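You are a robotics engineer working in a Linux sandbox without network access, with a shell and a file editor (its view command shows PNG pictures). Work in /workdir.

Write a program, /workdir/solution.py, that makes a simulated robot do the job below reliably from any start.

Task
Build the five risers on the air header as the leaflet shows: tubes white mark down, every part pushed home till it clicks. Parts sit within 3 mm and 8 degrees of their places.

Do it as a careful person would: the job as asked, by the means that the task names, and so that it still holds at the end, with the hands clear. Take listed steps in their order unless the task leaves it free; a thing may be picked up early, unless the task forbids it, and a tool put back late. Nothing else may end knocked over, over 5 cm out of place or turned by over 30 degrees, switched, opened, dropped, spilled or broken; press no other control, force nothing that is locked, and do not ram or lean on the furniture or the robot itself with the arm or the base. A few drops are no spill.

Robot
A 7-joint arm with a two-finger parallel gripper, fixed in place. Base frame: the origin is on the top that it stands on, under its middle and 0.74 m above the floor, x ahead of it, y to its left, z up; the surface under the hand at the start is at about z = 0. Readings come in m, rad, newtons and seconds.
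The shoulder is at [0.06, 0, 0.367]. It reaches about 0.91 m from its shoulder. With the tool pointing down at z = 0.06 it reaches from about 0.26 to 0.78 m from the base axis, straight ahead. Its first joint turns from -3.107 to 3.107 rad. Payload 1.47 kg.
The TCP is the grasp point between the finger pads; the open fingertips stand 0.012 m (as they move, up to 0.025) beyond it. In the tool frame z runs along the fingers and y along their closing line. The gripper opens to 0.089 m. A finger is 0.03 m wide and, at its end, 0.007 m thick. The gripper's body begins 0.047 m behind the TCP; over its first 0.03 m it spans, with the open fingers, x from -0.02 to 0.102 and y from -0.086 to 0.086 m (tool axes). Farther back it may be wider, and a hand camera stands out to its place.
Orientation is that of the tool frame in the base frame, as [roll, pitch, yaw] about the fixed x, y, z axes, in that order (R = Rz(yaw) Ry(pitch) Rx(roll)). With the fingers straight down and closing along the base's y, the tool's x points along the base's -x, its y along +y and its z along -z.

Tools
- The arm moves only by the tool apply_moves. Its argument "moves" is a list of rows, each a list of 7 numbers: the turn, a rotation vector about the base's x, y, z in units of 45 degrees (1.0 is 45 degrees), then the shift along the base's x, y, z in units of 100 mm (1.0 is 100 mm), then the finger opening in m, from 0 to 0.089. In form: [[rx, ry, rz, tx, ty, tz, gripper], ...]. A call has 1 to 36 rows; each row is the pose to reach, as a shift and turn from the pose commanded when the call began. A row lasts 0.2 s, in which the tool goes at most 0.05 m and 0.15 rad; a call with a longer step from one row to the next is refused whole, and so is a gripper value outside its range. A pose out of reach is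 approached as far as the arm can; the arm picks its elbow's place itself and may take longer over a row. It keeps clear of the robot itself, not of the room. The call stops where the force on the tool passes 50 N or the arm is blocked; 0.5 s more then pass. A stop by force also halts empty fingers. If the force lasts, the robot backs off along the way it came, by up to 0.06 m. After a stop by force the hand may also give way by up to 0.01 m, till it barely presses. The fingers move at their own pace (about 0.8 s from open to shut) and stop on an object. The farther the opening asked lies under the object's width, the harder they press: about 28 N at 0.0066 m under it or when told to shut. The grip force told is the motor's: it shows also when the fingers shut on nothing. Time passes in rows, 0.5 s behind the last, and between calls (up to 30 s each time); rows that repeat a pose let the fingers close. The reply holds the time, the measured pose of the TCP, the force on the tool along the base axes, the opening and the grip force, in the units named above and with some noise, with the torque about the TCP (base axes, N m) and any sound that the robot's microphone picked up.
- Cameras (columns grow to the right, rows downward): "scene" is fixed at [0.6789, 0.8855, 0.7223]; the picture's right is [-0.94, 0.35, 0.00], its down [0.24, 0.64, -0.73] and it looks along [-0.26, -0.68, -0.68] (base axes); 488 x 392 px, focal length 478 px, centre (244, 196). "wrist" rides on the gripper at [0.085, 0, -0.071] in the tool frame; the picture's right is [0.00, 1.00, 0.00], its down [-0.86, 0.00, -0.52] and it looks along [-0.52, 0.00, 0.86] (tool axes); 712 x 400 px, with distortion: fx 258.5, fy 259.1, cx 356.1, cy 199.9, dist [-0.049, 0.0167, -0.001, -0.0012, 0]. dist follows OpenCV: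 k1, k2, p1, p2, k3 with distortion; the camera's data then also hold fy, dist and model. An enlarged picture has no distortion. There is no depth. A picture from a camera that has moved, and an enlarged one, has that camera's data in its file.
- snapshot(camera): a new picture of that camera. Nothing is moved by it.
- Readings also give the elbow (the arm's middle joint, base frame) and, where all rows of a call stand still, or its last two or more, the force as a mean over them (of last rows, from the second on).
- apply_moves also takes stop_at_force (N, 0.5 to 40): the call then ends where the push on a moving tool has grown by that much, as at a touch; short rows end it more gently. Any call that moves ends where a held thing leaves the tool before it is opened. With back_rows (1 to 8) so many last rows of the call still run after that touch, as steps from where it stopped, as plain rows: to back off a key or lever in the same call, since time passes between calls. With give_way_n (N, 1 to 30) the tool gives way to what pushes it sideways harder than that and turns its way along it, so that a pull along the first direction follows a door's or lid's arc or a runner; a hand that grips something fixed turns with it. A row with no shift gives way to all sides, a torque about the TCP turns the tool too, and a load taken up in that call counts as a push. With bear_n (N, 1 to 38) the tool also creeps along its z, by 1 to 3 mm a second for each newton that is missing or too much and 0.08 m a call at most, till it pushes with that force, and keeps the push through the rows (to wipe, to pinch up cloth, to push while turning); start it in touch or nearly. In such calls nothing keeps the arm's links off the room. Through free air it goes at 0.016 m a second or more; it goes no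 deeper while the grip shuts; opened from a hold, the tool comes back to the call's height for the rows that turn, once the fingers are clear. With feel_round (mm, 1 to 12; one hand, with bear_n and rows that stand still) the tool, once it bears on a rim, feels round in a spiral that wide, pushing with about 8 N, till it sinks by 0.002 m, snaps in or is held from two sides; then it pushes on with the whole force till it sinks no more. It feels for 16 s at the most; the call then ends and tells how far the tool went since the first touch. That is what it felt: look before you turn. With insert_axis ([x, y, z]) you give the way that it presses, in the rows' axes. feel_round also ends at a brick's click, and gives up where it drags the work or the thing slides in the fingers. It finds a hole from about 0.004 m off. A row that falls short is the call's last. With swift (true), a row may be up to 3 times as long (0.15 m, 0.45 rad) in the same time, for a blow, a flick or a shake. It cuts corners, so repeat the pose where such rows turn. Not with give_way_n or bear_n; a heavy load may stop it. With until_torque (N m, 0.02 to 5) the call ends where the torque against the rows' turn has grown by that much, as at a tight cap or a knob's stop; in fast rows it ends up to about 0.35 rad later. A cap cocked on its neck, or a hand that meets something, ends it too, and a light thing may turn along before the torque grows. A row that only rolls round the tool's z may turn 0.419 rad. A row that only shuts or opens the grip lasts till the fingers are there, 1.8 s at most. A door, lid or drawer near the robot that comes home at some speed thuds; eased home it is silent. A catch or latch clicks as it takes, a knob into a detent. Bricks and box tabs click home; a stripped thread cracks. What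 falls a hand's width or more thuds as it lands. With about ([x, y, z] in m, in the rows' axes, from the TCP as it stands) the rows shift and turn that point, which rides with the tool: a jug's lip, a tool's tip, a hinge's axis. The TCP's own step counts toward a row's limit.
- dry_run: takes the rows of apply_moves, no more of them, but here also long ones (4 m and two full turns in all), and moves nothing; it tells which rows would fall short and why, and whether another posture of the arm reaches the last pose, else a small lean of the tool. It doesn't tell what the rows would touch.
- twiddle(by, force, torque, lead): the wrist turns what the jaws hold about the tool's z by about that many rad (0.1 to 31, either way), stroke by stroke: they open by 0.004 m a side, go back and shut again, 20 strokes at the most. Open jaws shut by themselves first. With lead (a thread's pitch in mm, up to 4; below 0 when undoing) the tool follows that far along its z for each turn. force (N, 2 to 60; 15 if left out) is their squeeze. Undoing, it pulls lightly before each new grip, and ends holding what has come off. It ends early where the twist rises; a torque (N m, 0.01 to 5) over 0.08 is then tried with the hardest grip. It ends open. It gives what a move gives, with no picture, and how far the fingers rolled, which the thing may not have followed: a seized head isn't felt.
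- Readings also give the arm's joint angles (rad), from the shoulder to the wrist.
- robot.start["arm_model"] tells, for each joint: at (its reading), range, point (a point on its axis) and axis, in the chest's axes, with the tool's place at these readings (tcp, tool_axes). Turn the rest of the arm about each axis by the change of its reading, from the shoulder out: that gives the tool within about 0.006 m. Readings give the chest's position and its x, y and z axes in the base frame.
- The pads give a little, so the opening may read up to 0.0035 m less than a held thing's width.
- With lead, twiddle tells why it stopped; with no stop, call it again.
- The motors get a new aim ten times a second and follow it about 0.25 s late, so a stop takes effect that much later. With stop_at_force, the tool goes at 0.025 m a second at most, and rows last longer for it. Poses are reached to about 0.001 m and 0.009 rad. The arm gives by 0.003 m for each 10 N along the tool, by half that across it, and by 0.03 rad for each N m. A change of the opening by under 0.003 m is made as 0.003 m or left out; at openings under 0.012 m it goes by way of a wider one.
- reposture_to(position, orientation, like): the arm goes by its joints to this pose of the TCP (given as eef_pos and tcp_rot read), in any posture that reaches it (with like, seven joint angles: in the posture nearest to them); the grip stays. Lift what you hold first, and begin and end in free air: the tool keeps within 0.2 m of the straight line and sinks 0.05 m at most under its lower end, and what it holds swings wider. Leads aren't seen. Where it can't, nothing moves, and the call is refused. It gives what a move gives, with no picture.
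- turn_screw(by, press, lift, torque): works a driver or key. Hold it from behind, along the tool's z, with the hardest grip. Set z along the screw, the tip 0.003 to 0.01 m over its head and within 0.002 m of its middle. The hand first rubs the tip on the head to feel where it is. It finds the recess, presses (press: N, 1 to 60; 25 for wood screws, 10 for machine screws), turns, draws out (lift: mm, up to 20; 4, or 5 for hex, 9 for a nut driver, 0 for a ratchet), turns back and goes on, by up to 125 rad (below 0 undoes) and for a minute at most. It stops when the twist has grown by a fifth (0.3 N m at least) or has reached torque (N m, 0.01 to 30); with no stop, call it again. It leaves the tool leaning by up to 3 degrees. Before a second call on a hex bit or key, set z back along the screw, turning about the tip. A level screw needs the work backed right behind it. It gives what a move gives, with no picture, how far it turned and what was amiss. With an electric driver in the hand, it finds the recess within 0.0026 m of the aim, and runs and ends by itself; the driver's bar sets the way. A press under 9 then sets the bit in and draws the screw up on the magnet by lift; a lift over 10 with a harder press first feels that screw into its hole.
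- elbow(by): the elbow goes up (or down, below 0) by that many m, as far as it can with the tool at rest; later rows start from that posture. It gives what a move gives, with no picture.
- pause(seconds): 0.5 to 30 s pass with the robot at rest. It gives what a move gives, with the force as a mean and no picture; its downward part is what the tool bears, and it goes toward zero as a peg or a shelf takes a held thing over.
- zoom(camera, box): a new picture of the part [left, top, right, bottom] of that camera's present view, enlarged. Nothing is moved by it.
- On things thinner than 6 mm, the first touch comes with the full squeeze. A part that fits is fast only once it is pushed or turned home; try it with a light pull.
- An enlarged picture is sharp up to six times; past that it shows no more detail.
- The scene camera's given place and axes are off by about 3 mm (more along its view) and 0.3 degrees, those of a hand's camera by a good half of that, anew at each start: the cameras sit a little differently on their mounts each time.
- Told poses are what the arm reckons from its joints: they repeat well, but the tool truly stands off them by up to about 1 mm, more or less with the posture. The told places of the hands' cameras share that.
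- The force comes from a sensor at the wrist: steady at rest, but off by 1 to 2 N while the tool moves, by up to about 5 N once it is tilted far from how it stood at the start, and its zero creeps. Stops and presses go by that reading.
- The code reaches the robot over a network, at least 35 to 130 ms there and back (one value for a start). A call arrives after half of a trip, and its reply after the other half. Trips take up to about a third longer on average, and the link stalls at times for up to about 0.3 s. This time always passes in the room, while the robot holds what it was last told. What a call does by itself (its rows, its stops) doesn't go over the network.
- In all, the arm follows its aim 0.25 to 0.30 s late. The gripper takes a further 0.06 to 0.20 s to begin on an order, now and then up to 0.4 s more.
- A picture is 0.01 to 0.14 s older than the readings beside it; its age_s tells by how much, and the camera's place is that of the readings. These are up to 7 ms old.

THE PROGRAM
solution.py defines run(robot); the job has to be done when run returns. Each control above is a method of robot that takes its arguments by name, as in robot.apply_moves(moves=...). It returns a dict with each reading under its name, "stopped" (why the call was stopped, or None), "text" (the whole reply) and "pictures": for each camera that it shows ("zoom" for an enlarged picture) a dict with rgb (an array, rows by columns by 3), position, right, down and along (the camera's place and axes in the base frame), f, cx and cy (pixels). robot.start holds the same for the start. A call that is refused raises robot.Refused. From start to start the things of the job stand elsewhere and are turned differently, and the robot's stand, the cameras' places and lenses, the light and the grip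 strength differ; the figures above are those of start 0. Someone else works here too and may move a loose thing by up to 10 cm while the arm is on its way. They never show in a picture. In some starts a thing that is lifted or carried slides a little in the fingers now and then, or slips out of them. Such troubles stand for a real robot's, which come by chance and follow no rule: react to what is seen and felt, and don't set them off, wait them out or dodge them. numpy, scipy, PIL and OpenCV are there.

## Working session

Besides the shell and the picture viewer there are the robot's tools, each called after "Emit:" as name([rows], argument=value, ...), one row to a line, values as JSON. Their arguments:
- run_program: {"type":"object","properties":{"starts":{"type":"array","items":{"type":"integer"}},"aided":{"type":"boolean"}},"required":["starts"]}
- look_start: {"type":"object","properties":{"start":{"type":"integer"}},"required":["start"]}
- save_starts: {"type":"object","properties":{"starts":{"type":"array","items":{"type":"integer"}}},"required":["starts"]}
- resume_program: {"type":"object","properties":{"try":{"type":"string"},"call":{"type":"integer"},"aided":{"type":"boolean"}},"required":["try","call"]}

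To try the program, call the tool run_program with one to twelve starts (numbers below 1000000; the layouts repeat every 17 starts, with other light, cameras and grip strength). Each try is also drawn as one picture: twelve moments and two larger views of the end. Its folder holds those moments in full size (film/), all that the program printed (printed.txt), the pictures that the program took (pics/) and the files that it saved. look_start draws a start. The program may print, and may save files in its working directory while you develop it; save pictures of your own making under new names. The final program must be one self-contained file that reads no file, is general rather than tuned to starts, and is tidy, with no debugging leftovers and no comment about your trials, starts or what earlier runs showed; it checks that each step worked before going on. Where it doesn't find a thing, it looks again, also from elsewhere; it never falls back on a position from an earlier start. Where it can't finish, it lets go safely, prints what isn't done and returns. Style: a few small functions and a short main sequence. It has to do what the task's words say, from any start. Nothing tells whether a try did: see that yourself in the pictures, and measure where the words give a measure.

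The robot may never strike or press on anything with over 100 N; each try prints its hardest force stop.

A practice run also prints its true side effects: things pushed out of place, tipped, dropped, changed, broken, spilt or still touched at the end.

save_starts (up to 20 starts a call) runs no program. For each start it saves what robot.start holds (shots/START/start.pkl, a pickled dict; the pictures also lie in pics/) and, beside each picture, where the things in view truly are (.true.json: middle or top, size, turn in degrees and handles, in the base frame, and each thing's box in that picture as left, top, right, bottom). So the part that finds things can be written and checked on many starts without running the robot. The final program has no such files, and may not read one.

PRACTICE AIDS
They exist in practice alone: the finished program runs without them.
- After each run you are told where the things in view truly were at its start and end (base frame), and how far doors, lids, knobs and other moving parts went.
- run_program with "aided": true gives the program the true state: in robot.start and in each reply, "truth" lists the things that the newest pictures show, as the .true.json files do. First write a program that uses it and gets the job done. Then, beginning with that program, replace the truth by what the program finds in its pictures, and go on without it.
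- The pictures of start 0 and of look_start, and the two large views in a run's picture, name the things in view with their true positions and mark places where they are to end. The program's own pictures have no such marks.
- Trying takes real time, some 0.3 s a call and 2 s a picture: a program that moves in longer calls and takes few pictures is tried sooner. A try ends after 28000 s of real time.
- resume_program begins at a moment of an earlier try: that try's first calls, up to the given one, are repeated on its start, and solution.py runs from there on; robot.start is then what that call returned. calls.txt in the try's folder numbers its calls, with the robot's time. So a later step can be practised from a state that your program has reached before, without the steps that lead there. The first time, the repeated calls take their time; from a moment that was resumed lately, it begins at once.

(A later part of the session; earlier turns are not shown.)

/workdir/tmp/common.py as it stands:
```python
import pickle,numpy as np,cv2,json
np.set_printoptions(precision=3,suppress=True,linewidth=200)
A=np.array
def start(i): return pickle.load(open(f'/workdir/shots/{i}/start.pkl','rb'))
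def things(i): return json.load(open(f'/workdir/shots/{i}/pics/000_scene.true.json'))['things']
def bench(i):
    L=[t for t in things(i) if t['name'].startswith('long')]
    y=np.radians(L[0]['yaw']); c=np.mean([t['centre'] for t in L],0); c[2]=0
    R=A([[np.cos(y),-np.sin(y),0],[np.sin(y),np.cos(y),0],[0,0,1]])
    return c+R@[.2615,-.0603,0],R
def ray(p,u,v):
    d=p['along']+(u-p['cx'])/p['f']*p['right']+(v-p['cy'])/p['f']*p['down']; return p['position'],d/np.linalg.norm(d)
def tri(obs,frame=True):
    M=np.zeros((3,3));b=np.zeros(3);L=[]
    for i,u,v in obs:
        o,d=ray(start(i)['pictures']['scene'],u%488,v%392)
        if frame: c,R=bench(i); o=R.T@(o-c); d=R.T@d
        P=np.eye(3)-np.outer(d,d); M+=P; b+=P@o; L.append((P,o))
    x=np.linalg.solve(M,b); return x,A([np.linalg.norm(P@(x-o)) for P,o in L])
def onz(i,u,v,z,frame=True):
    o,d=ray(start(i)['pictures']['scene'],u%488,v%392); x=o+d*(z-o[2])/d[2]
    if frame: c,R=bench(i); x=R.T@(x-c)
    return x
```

View /workdir/start0/pics/000_scene.png

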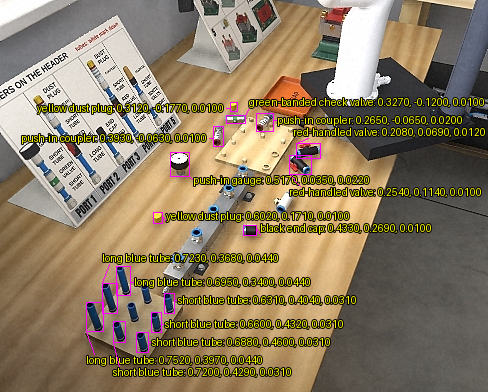

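```bash
cd /workdir; ls runs/004_start0 runs/005_start0 runs/006_start0 runs/007_start0 runs/016_start0 runs/025_start0 | head -150; python3 -c "
import sys; sys.path.insert(0,'tmp')
from common import *
for t in things(0): print(t)
"
```

```text
runs/004_start0:
calls.txt
film
film.png
pics
printed.txt
solution.py
top_board.pkl
top_board.png
top_cap.pkl
top_cap.png
top_coup.pkl
top_coup.png
top_gauge.pkl
top_gauge.png
top_green.pkl
top_green.png
top_plug.pkl
top_plug.png
top_port1.pkl
top_port1.png
top_port3.pkl
top_port3.png
top_port5.pkl
top_port5.png
top_rack.pkl
top_rack.png
top_red1.pkl
top_red1.png
top_red2.pkl
top_red2.png
top_sil.pkl
top_sil.png
top_white.pkl
top_white.png

runs/005_start0:
calls.txt
film
film.png
g_front_0.pkl
g_front_0.png
g_front_12.pkl
g_front_12.png
g_front_30.pkl
g_front_30.png
g_front_50.pkl
g_front_50.png
g_front_89.pkl
g_front_89.png
g_front_all.pkl
g_front_all.png
g_side_30.pkl
g_side_30.png
g_side_89.pkl
g_side_89.png
g_side_all.pkl
g_side_all.png
hdr0.pkl
hdr0.png
hdr1.pkl
hdr1.png
hdr2.pkl
hdr2.png
hdr3.pkl
hdr3.png
pics
printed.txt
solution.py
w_30.pkl
w_30.png

runs/006_start0:
calls.txt
film
film.png
log.txt
pics
printed.txt
s0a.pkl
s0a.png
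s0b.pkl
s0b.png
s0c.pkl
s0c.png
s1a.pkl
s1a.png
s1b.pkl
s1b.png
s1c.pkl
s1c.png
s2a.pkl
s2a.png
s2b.pkl
s2b.png
s2c.pkl
s2c.png
s3a.pkl
s3a.png
s3b.pkl
s3b.png
s3c.pkl
s3c.png
solution.py
w0.pkl
w0.png
w1.pkl
w1.png
w2.pkl
w2.png
w3.pkl
w3.png

runs/007_start0:
calls.txt
film
film.png
green_pre.pkl
green_pre.png
green_w.pkl
green_w.png
l1.pkl
l1.png
l2.pkl
l2.png
l3.pkl
l3.png
l4.pkl
l4.png
log.txt
pics
printed.txt
reds.pkl
reds.png
solution.py
top_cap.pkl
top_cap.png
top_red1.pkl
top_red1.png
top_red2.pkl
top_red2.png
top_white.pkl
top_white.png
white.pkl
white.png

runs/016_start0:
calls.txt
cap_a.pkl
cap_a.png
{'name': 'short blue tube', 'centre': [0.688, 0.46, 0.031], 'size': [0.013, 0.013, 0.052], 'yaw': -135.0, 'tilt': 0, 'foot_top_z': [0.005, 0.057], 'box': [136, 332, 148, 352]}
{'name': 'green-banded check valve', 'centre': [0.327, -0.12, 0.01], 'size': [0.021, 0.02, 0.05], 'yaw': -107.0, 'tilt': 90, 'foot_top_z': [0.0, 0.02], 'box': [226, 115, 245, 123]}
{'name': 'short blue tube', 'centre': [0.66, 0.432, 0.031], 'size': [0.013, 0.013, 0.052], 'yaw': -135.0, 'tilt': 0, 'foot_top_z': [0.005, 0.057], 'box': [151, 312, 161, 332]}
{'name': 'push-in gauge', 'centre': [0.517, 0.035, 0.022], 'size': [0.042, 0.042, 0.044], 'yaw': 122.0, 'tilt': 0, 'foot_top_z': [0.0, 0.044], 'box': [170, 152, 189, 176]}
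{'name': 'long blue tube', 'centre': [0.752, 0.397, 0.044], 'size': [0.013, 0.013, 0.078], 'yaw': -135.0, 'tilt': 0, 'foot_top_z': [0.005, 0.083], 'box': [86, 302, 103, 331]}
{'name': 'red-handled valve', 'centre': [0.208, 0.069, 0.012], 'size': [0.021, 0.033, 0.056], 'yaw': 88.0, 'tilt': 90, 'foot_top_z': [-0.003, 0.027], 'box': [296, 143, 320, 158]}
{'name': 'short blue tube', 'centre': [0.631, 0.404, 0.031], 'size': [0.013, 0.013, 0.052], 'yaw': -135.0, 'tilt': 0, 'foot_top_z': [0.005, 0.057], 'box': [164, 293, 174, 313]}
{'name': 'push-in coupler', 'centre': [0.393, -0.063, 0.01], 'size': [0.021, 0.02, 0.06], 'yaw': 157.0, 'tilt': 90, 'foot_top_z': [0.0, 0.02], 'box': [213, 126, 223, 146]}
{'name': 'yellow dust plug', 'centre': [0.602, 0.171, 0.01], 'size': [0.018, 0.018, 0.019], 'yaw': 108.0, 'tilt': 0, 'foot_top_z': [0.0, 0.019], 'box': [153, 212, 162, 223]}
{'name': 'long blue tube', 'centre': [0.723, 0.368, 0.044], 'size': [0.013, 0.013, 0.078], 'yaw': -135.0, 'tilt': 0, 'foot_top_z': [0.005, 0.083], 'box': [102, 283, 117, 313]}
{'name': 'black end cap', 'centre': [0.433, 0.269, 0.01], 'size': [0.021, 0.02, 0.026], 'yaw': -111.0, 'tilt': 90, 'foot_top_z': [0.0, 0.02], 'box': [243, 225, 256, 235]}
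{'name': 'long blue tube', 'centre': [0.695, 0.34, 0.044], 'size': [0.013, 0.013, 0.078], 'yaw': -135.0, 'tilt': 0, 'foot_top_z': [0.005, 0.083], 'box': [116, 266, 130, 295]}
{'name': 'red-handled valve', 'centre': [0.254, 0.114, 0.01], 'size': [0.021, 0.033, 0.056], 'yaw': 11.0, 'tilt': 90, 'foot_top_z': [-0.003, 0.022], 'box': [289, 155, 311, 174]}
{'name': 'short blue tube', 'centre': [0.72, 0.429, 0.031], 'size': [0.013, 0.013, 0.052], 'yaw': -135.0, 'tilt': 0, 'foot_top_z': [0.005, 0.057], 'box': [113, 321, 125, 342]}
{'name': 'push-in coupler', 'centre': [0.265, -0.065, 0.02], 'size': [0.021, 0.02, 0.06], 'yaw': 131.0, 'tilt': 90, 'foot_top_z': [0.01, 0.03], 'box': [256, 113, 273, 131]}
{'name': 'yellow dust plug', 'centre': [0.312, -0.177, 0.01], 'size': [0.018, 0.018, 0.019], 'yaw': 116.0, 'tilt': 0, 'foot_top_z': [0.0, 0.019], 'box': [230, 102, 237, 111]}
```

```bash
cd /workdir; python3 -c "
import cv2,numpy as np
n=['004_start0/top_board','004_start0/top_coup','004_start0/top_gauge','004_start0/top_green','004_start0/top_plug','004_start0/top_sil']
im=[cv2.imread('runs/'+x+'.png') for x in n]
cv2.imwrite('tmp/a.png',np.vstack([np.hstack(im[i:i+2]) for i in (0,2,4)]))
n=['007_start0/top_red1','007_start0/top_red2','007_start0/top_white','007_start0/top_cap','004_start0/top_rack','004_start0/top_port3']
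im=[cv2.imread('runs/'+x+'.png') for x in n]
cv2.imwrite('tmp/b.png',np.vstack([np.hstack(im[i:i+2]) for i in (0,2,4)]))
"
```

```text
(no output)
```

View /workdir/tmp/a.png

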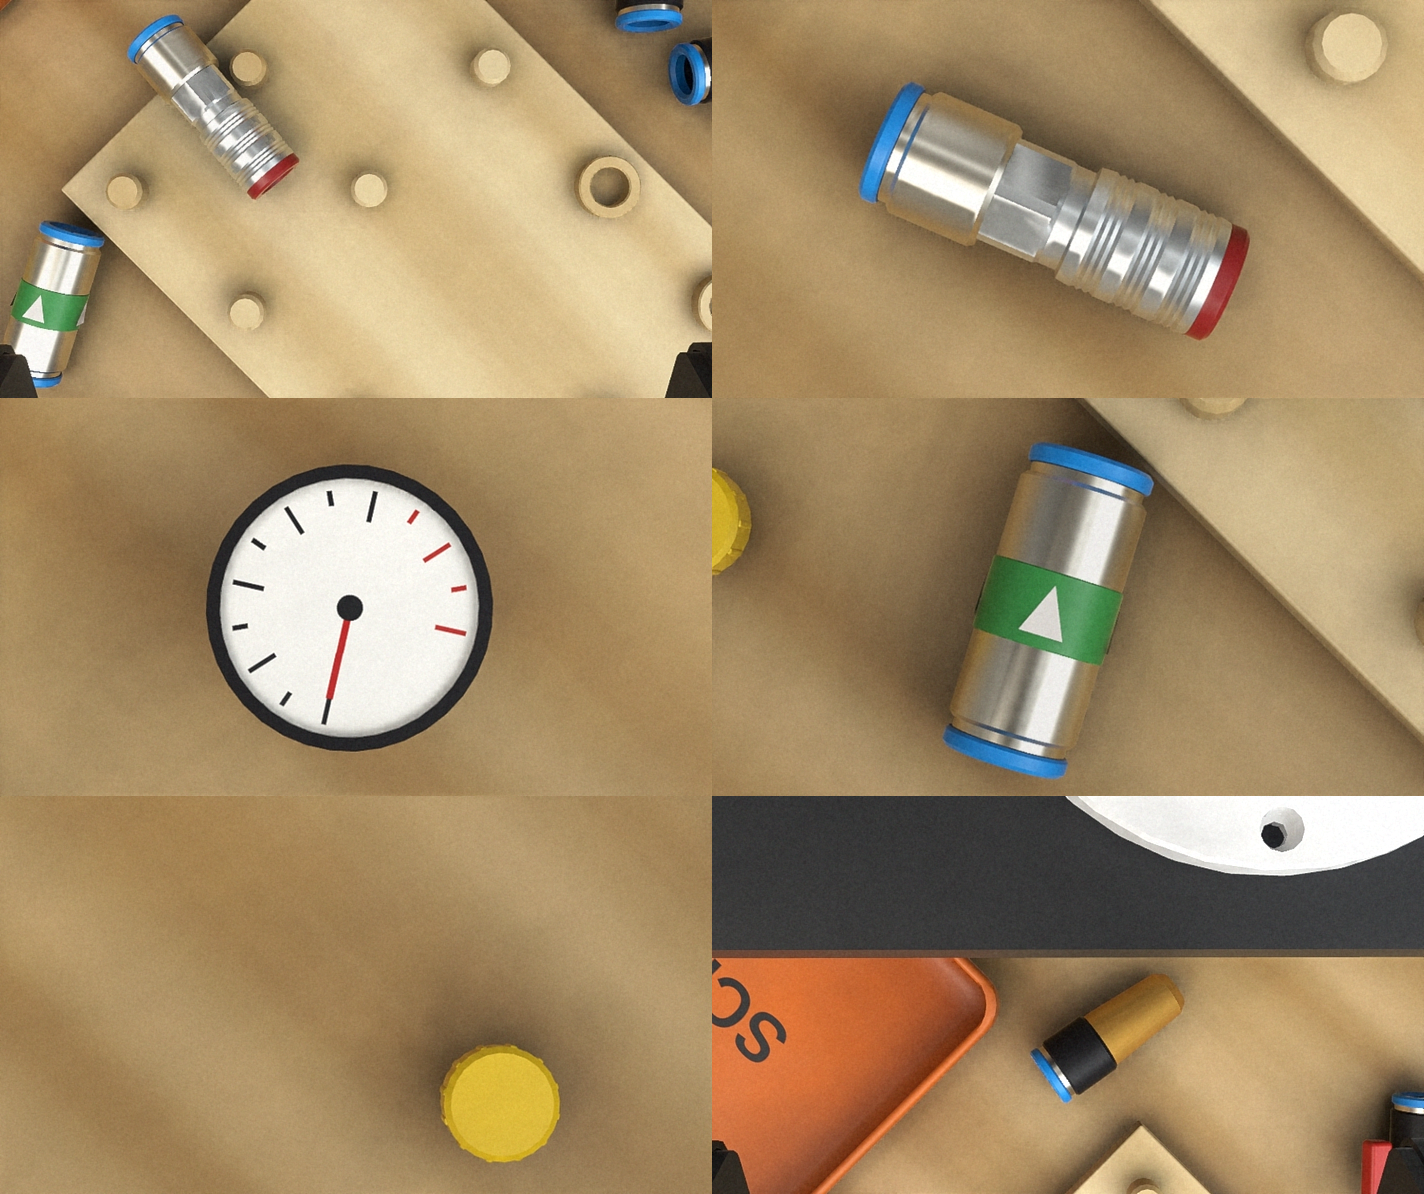

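View /workdir/tmp/b.png

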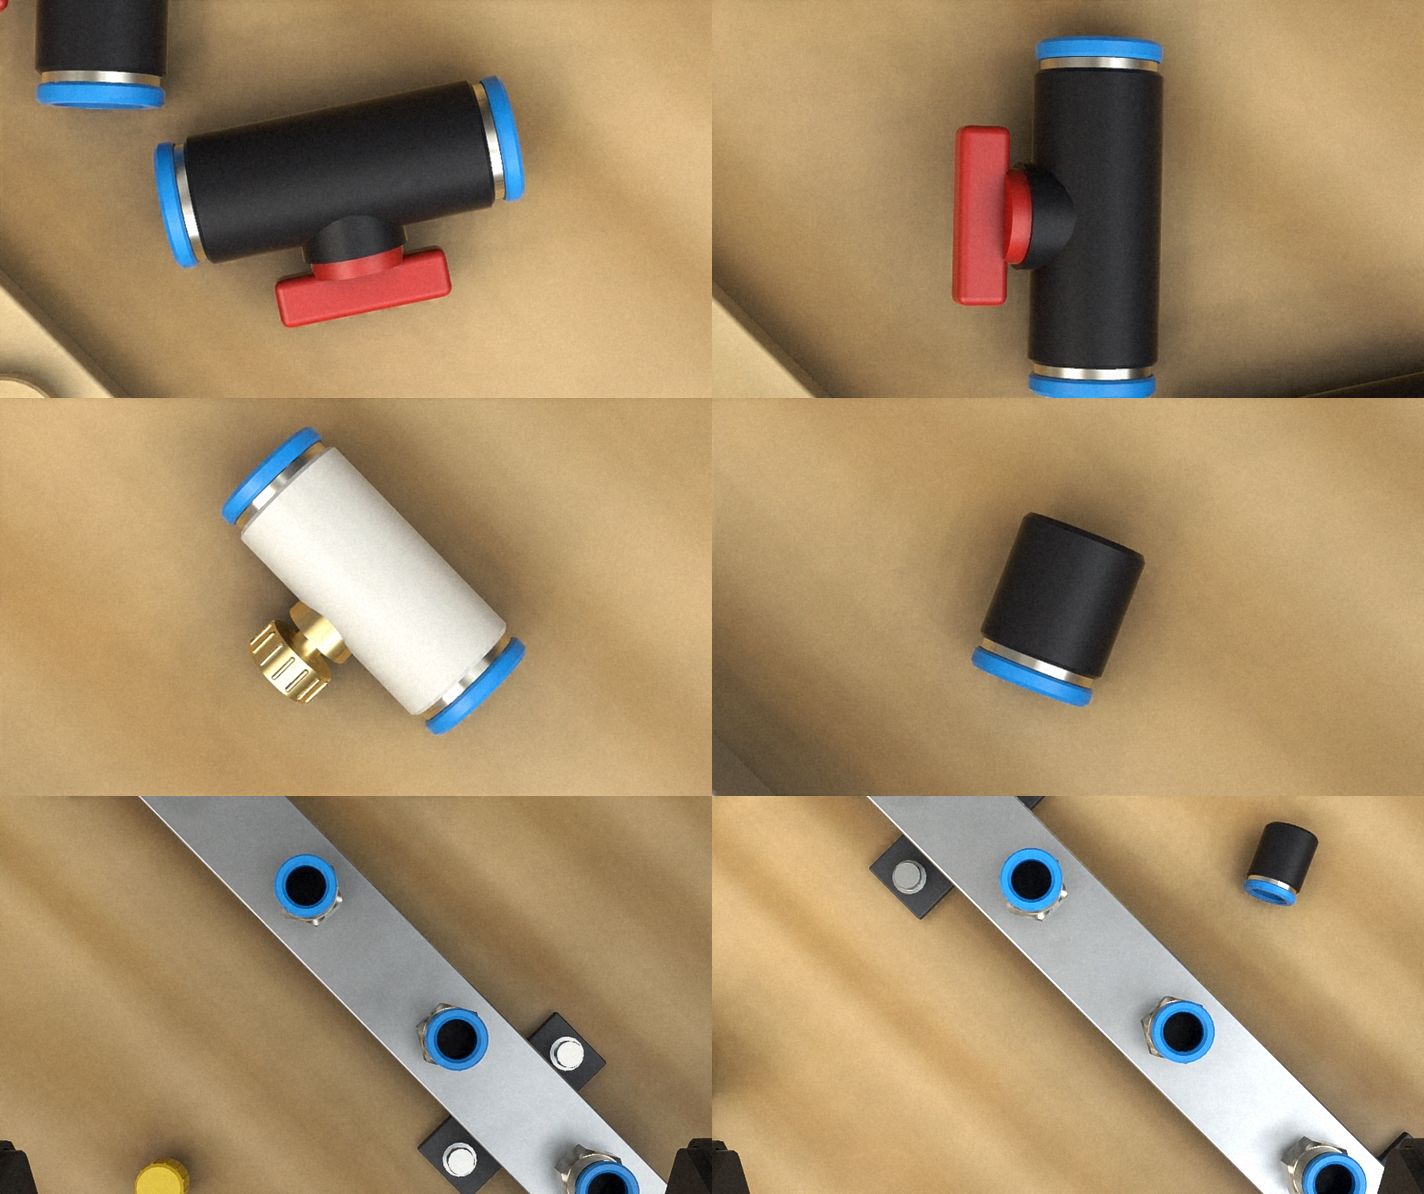

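```bash
cd /workdir; python3 -c "
import cv2,numpy as np
def mont(n,out,c=2):
    im=[cv2.imread('runs/'+x+'.png') for x in n]
    H=max(i.shape[0] for i in im);W=max(i.shape[1] for i in im)
    im=[cv2.copyMakeBorder(i,0,H-i.shape[0],0,W-i.shape[1],0) for i in im]
    while len(im)%c: im.append(im[0]*0)
    cv2.imwrite(out,np.vstack([np.hstack(im[i:i+c]) for i in range(0,len(im),c)]))
mont(['007_start0/l1','007_start0/l2','007_start0/l3','007_start0/l4','007_start0/reds','007_start0/white'],'tmp/a.png',3)
mont(['005_start0/hdr0','005_start0/hdr1','005_start0/hdr2','005_start0/hdr3','006_start0/w0','006_start0/w1','006_start0/w2','006_start0/w3'],'tmp/b.png')
"
```

```text
(no output)
```

View /workdir/tmp/a.png

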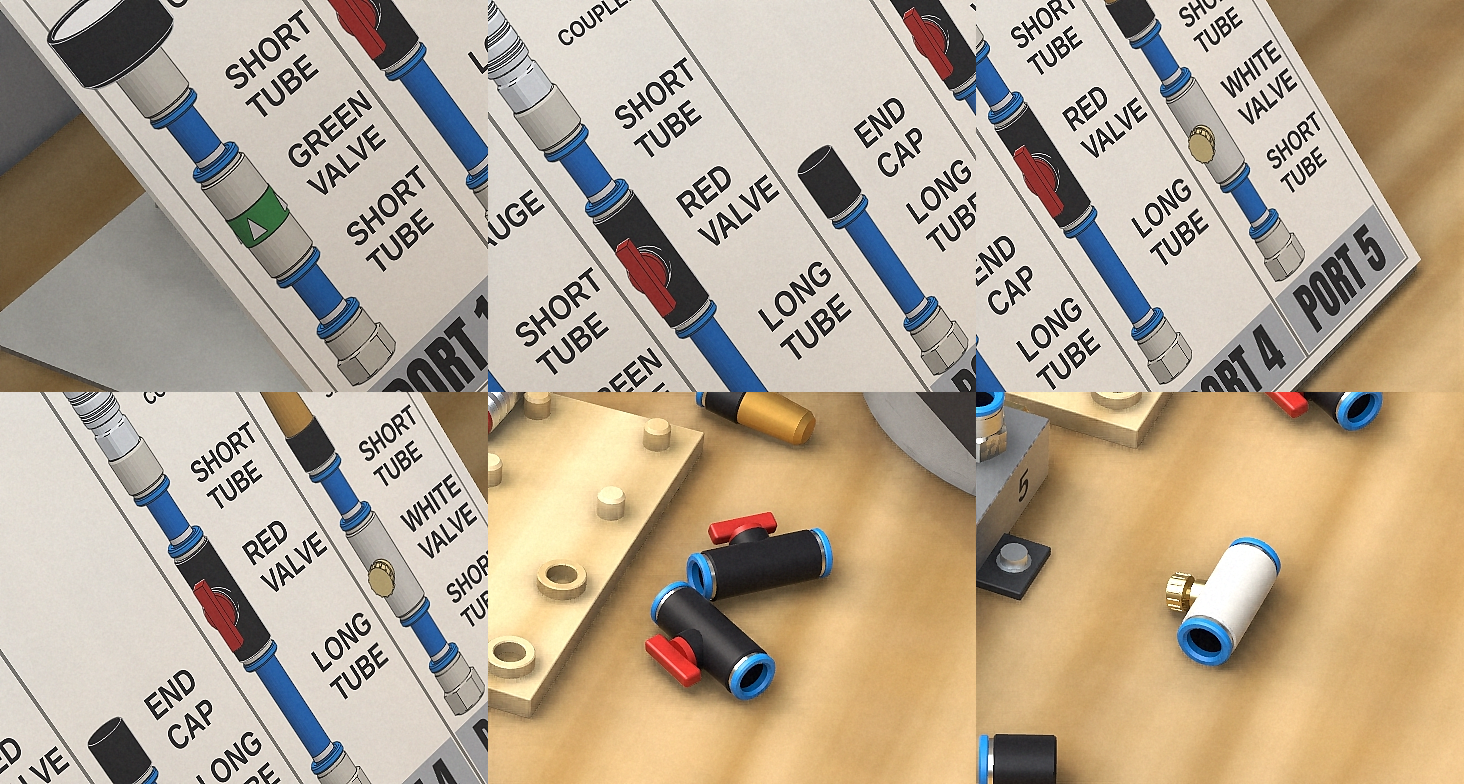

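View /workdir/tmp/b.png

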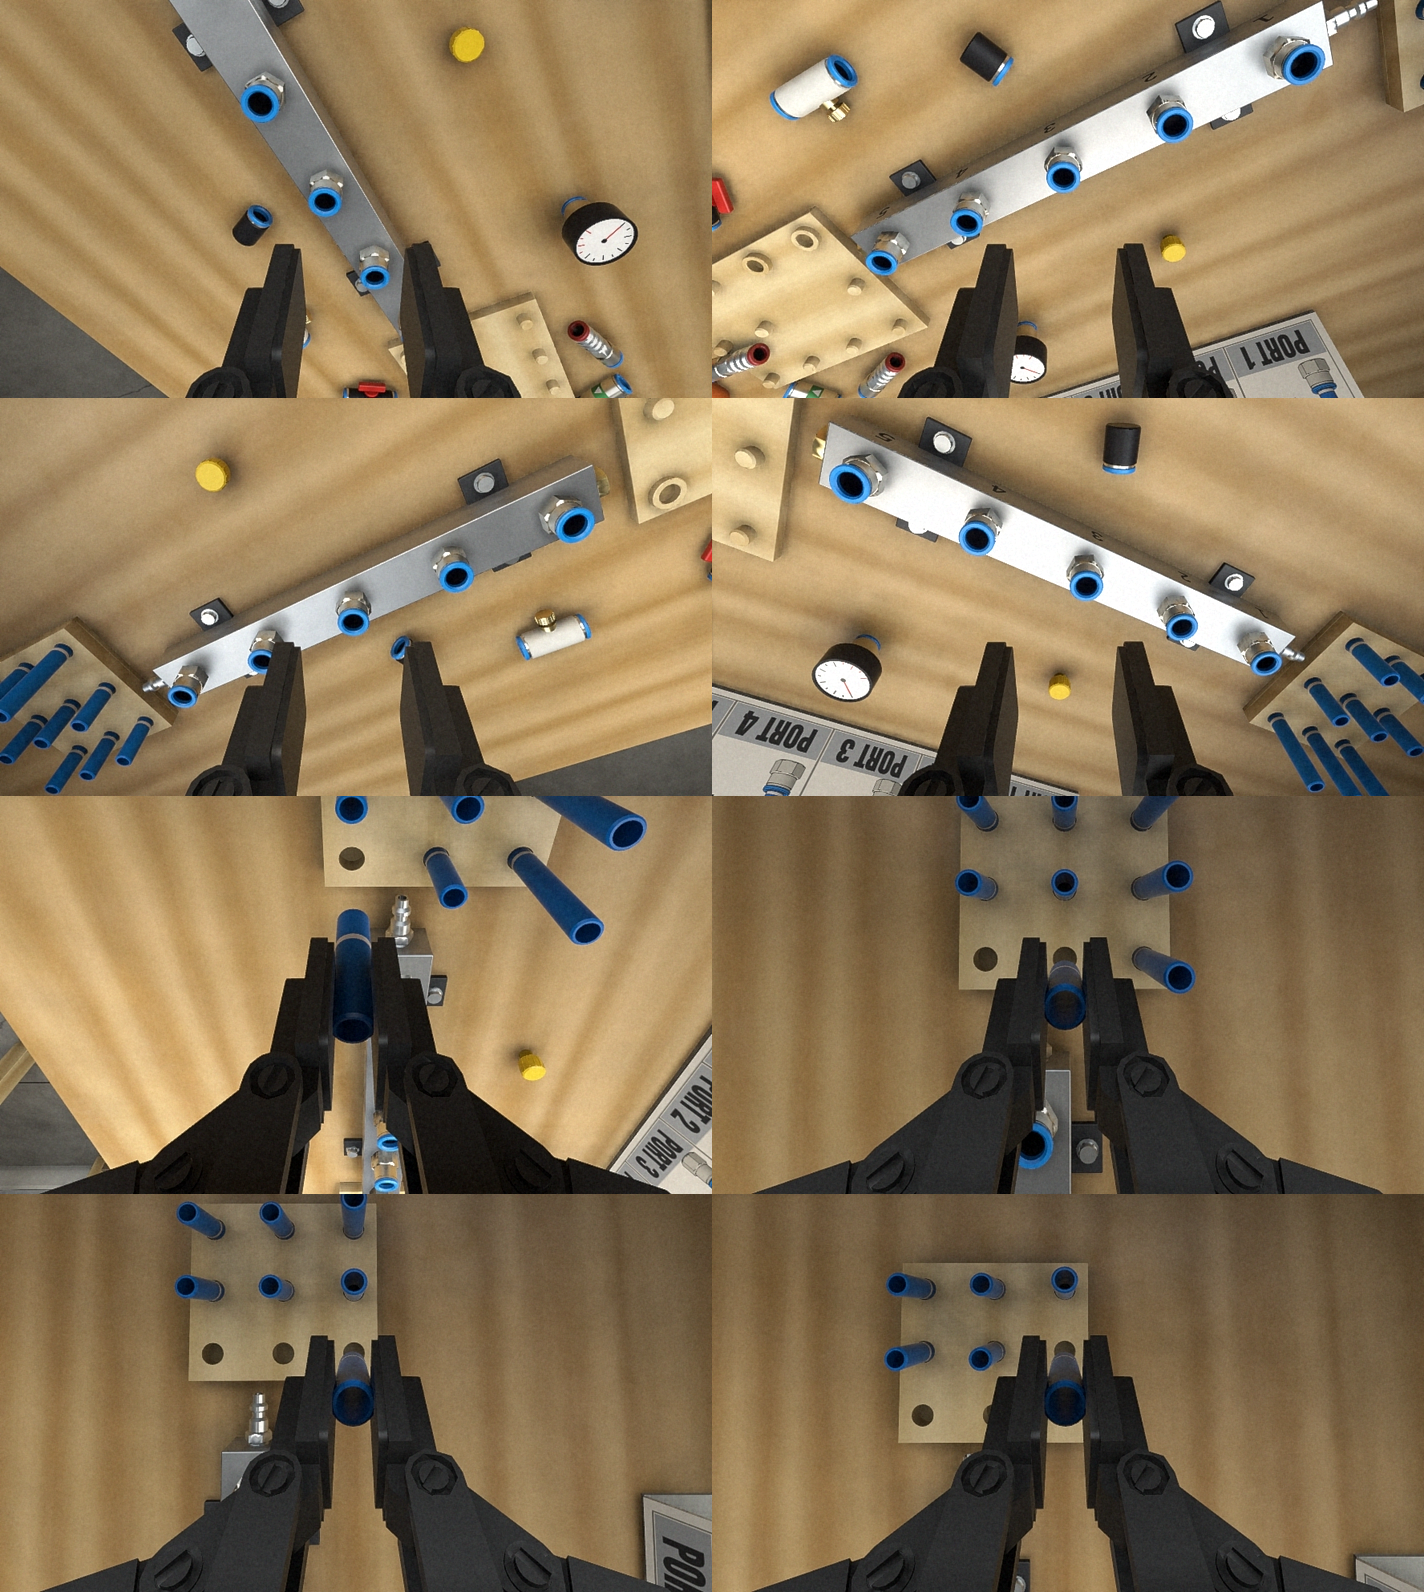

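```bash
cd /workdir; cat >> tmp/common.py <<'E'
def mont(im,out,c=2):
    im=[cv2.imread(x) if isinstance(x,str) else x for x in im]
    H=max(i.shape[0] for i in im);W=max(i.shape[1] for i in im)
    im=[cv2.copyMakeBorder(i,0,H-i.shape[0],0,W-i.shape[1],0) for i in im]
    while len(im)%c: im.append(im[0]*0)
    cv2.imwrite(out,np.vstack([np.hstack(im[i:i+c]) for i in range(0,len(im),c)]))
E
python3 -c "
import sys; sys.path.insert(0,'tmp')
from common import *
mont(['runs/005_start0/'+x+'.png' for x in ['g_front_30','g_side_30','g_front_all','g_side_all','g_front_0','g_front_50']],'tmp/a.png',3)
for i in range(17):
    s=start(i); c,R=bench(i); w=s['pictures']['wrist']
    print(i,s['chest position'],round(w['f'],1),[round(x,2) for x in s['eef_pos']],' | '.join('%s %d z%d'%(t['name'].split()[-1][:3] if 'valve' not in t['name'] else t['name'][:3],t['tilt'],t['centre'][2]*1000) for t in things(i) if 'tube' not in t['name']))
print(s.keys(), w.keys())
"
```

```text
0 [0.0, -0.0001, 0.3668] 258.5 [0.45, -0.11, 0.34] gre 90 z10 | gau 0 z22 | red 90 z12 | cou 90 z10 | plu 0 z10 | cap 90 z10 | red 90 z10 | cou 90 z20 | plu 0 z10
1 [0.0001, 0.0, 0.3671] 258.5 [0.29, -0.28, 0.33] gre 90 z10 | gau 0 z32 | red 90 z12 | cou 90 z10 | plu 0 z20 | cap 90 z10 | red 90 z10 | cou 90 z10 | plu 0 z10
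2 [0.0001, 0.0, 0.367] 258.5 [0.43, -0.17, 0.3] gre 90 z10 | gau 0 z32 | red 90 z12 | cou 90 z10 | plu 0 z20 | cap 90 z10 | red 79 z13 | cou 90 z10 | plu 0 z10
3 [-0.0, 0.0, 0.3669] 258.5 [0.45, -0.12, 0.32] gre 90 z10 | gau 0 z32 | red 90 z10 | cou 91 z10 | plu 90 z9 | cap 90 z10 | red 90 z10 | cou 90 z10 | plu 0 z10
4 [-0.0002, -0.0, 0.3669] 258.5 [0.18, -0.43, 0.3] gre 90 z10 | gau 66 z18 | red 90 z12 | cou 90 z10 | plu 0 z10 | cap 90 z20 | red 90 z12 | cou 90 z10 | plu 0 z10
5 [-0.0001, -0.0001, 0.367] 258.5 [0.46, -0.02, 0.3] gre 90 z10 | gau 180 z22 | red 90 z12 | cou 90 z10 | plu 0 z10 | cap 90 z10 | red 90 z12 | cou 90 z10 | plu 0 z20
6 [0.0001, -0.0, 0.3671] 258.5 [0.2, -0.4, 0.35] gre 90 z10 | gau 0 z22 | red 90 z10 | cou 90 z10 | plu 90 z9 | cap 90 z10 | red 90 z12 | cou 91 z10 | plu 0 z10
7 [0.0, 0.0001, 0.367] 258.5 [0.34, -0.34, 0.34] gre 90 z10 | gau 0 z22 | red 90 z20 | cou 90 z10 | plu 0 z10 | cap 90 z10 | red 90 z10 | cou 90 z10 | plu 0 z10
8 [0.0, 0.0001, 0.3668] 258.5 [0.45, 0.09, 0.34] gre 90 z10 | gau 0 z22 | red 90 z10 | cou 90 z10 | plu 0 z10 | cap 90 z10 | red 90 z12 | cou 90 z10 | plu 0 z10
9 [-0.0001, 0.0, 0.3669] 258.5 [0.17, 0.38, 0.24] gre 90 z10 | gau 0 z22 | red 90 z10 | cou 90 z10 | plu 0 z20 | cap 90 z20 | red 90 z12 | cou 90 z10 | plu 0 z10
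10 [0.0001, 0.0, 0.3671] 258.5 [0.45, -0.1, 0.35] gre 90 z10 | gau 0 z22 | red 90 z20 | cou 90 z10 | plu 0 z10 | cap 90 z20 | red 90 z21 | cou 90 z10 | plu 0 z10
11 [0.0, 0.0001, 0.3669] 258.5 [0.33, -0.31, 0.27] gre 90 z10 | gau 0 z22 | red 90 z10 | cou 90 z10 | plu 0 z20 | cap 90 z10 | red 90 z10 | cou 90 z20 | plu 0 z10
12 [-0.0001, 0.0, 0.3671] 258.5 [0.3, 0.26, 0.33] gre 90 z10 | gau 0 z22 | red 90 z10 | cou 90 z20 | plu 0 z10 | cap 90 z10 | red 85 z11 | cou 90 z10 | plu 0 z10
13 [0.0001, 0.0001, 0.367] 258.5 [0.45, 0.19, 0.33] gre 90 z10 | gau 0 z22 | red 102 z15 | cou 90 z10 | plu 180 z10 | cap 90 z10 | red 90 z10 | cou 90 z10 | plu 0 z10
14 [-0.0001, 0.0001, 0.3669] 258.5 [0.25, -0.27, 0.28] gre 90 z20 | gau 0 z22 | red 90 z12 | cou 90 z10 | plu 0 z10 | cap 90 z20 | red 90 z10 | cou 94 z12 | plu 0 z10
15 [0.0, -0.0, 0.3671] 258.5 [0.5, -0.17, 0.25] gre 90 z10 | gau 0 z22 | red 90 z20 | cou 90 z10 | plu 0 z10 | cap 90 z10 | red 90 z20 | cou 90 z10 | plu 0 z10
16 [-0.0001, 0.0, 0.3671] 258.5 [0.45, 0.27, 0.35] gre 90 z10 | gau 0 z32 | red 90 z10 | cou 90 z10 | plu 0 z10 | cap 90 z10 | red 90 z21 | cou 90 z10 | plu 0 z10
dict_keys(['stopped', 'text', 'time', 'eef_pos', 'tcp_rot', 'contact_force', 'torque', 'opening', 'grip_force', 'joint angles', 'elbow', 'chest position', 'chest axes', 'pictures', 'arm_model']) dict_keys(['position', 'right', 'down', 'along', 'f', 'cx', 'cy', 'fy', 'dist', 'model', 'age_s', 'rgb'])
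```

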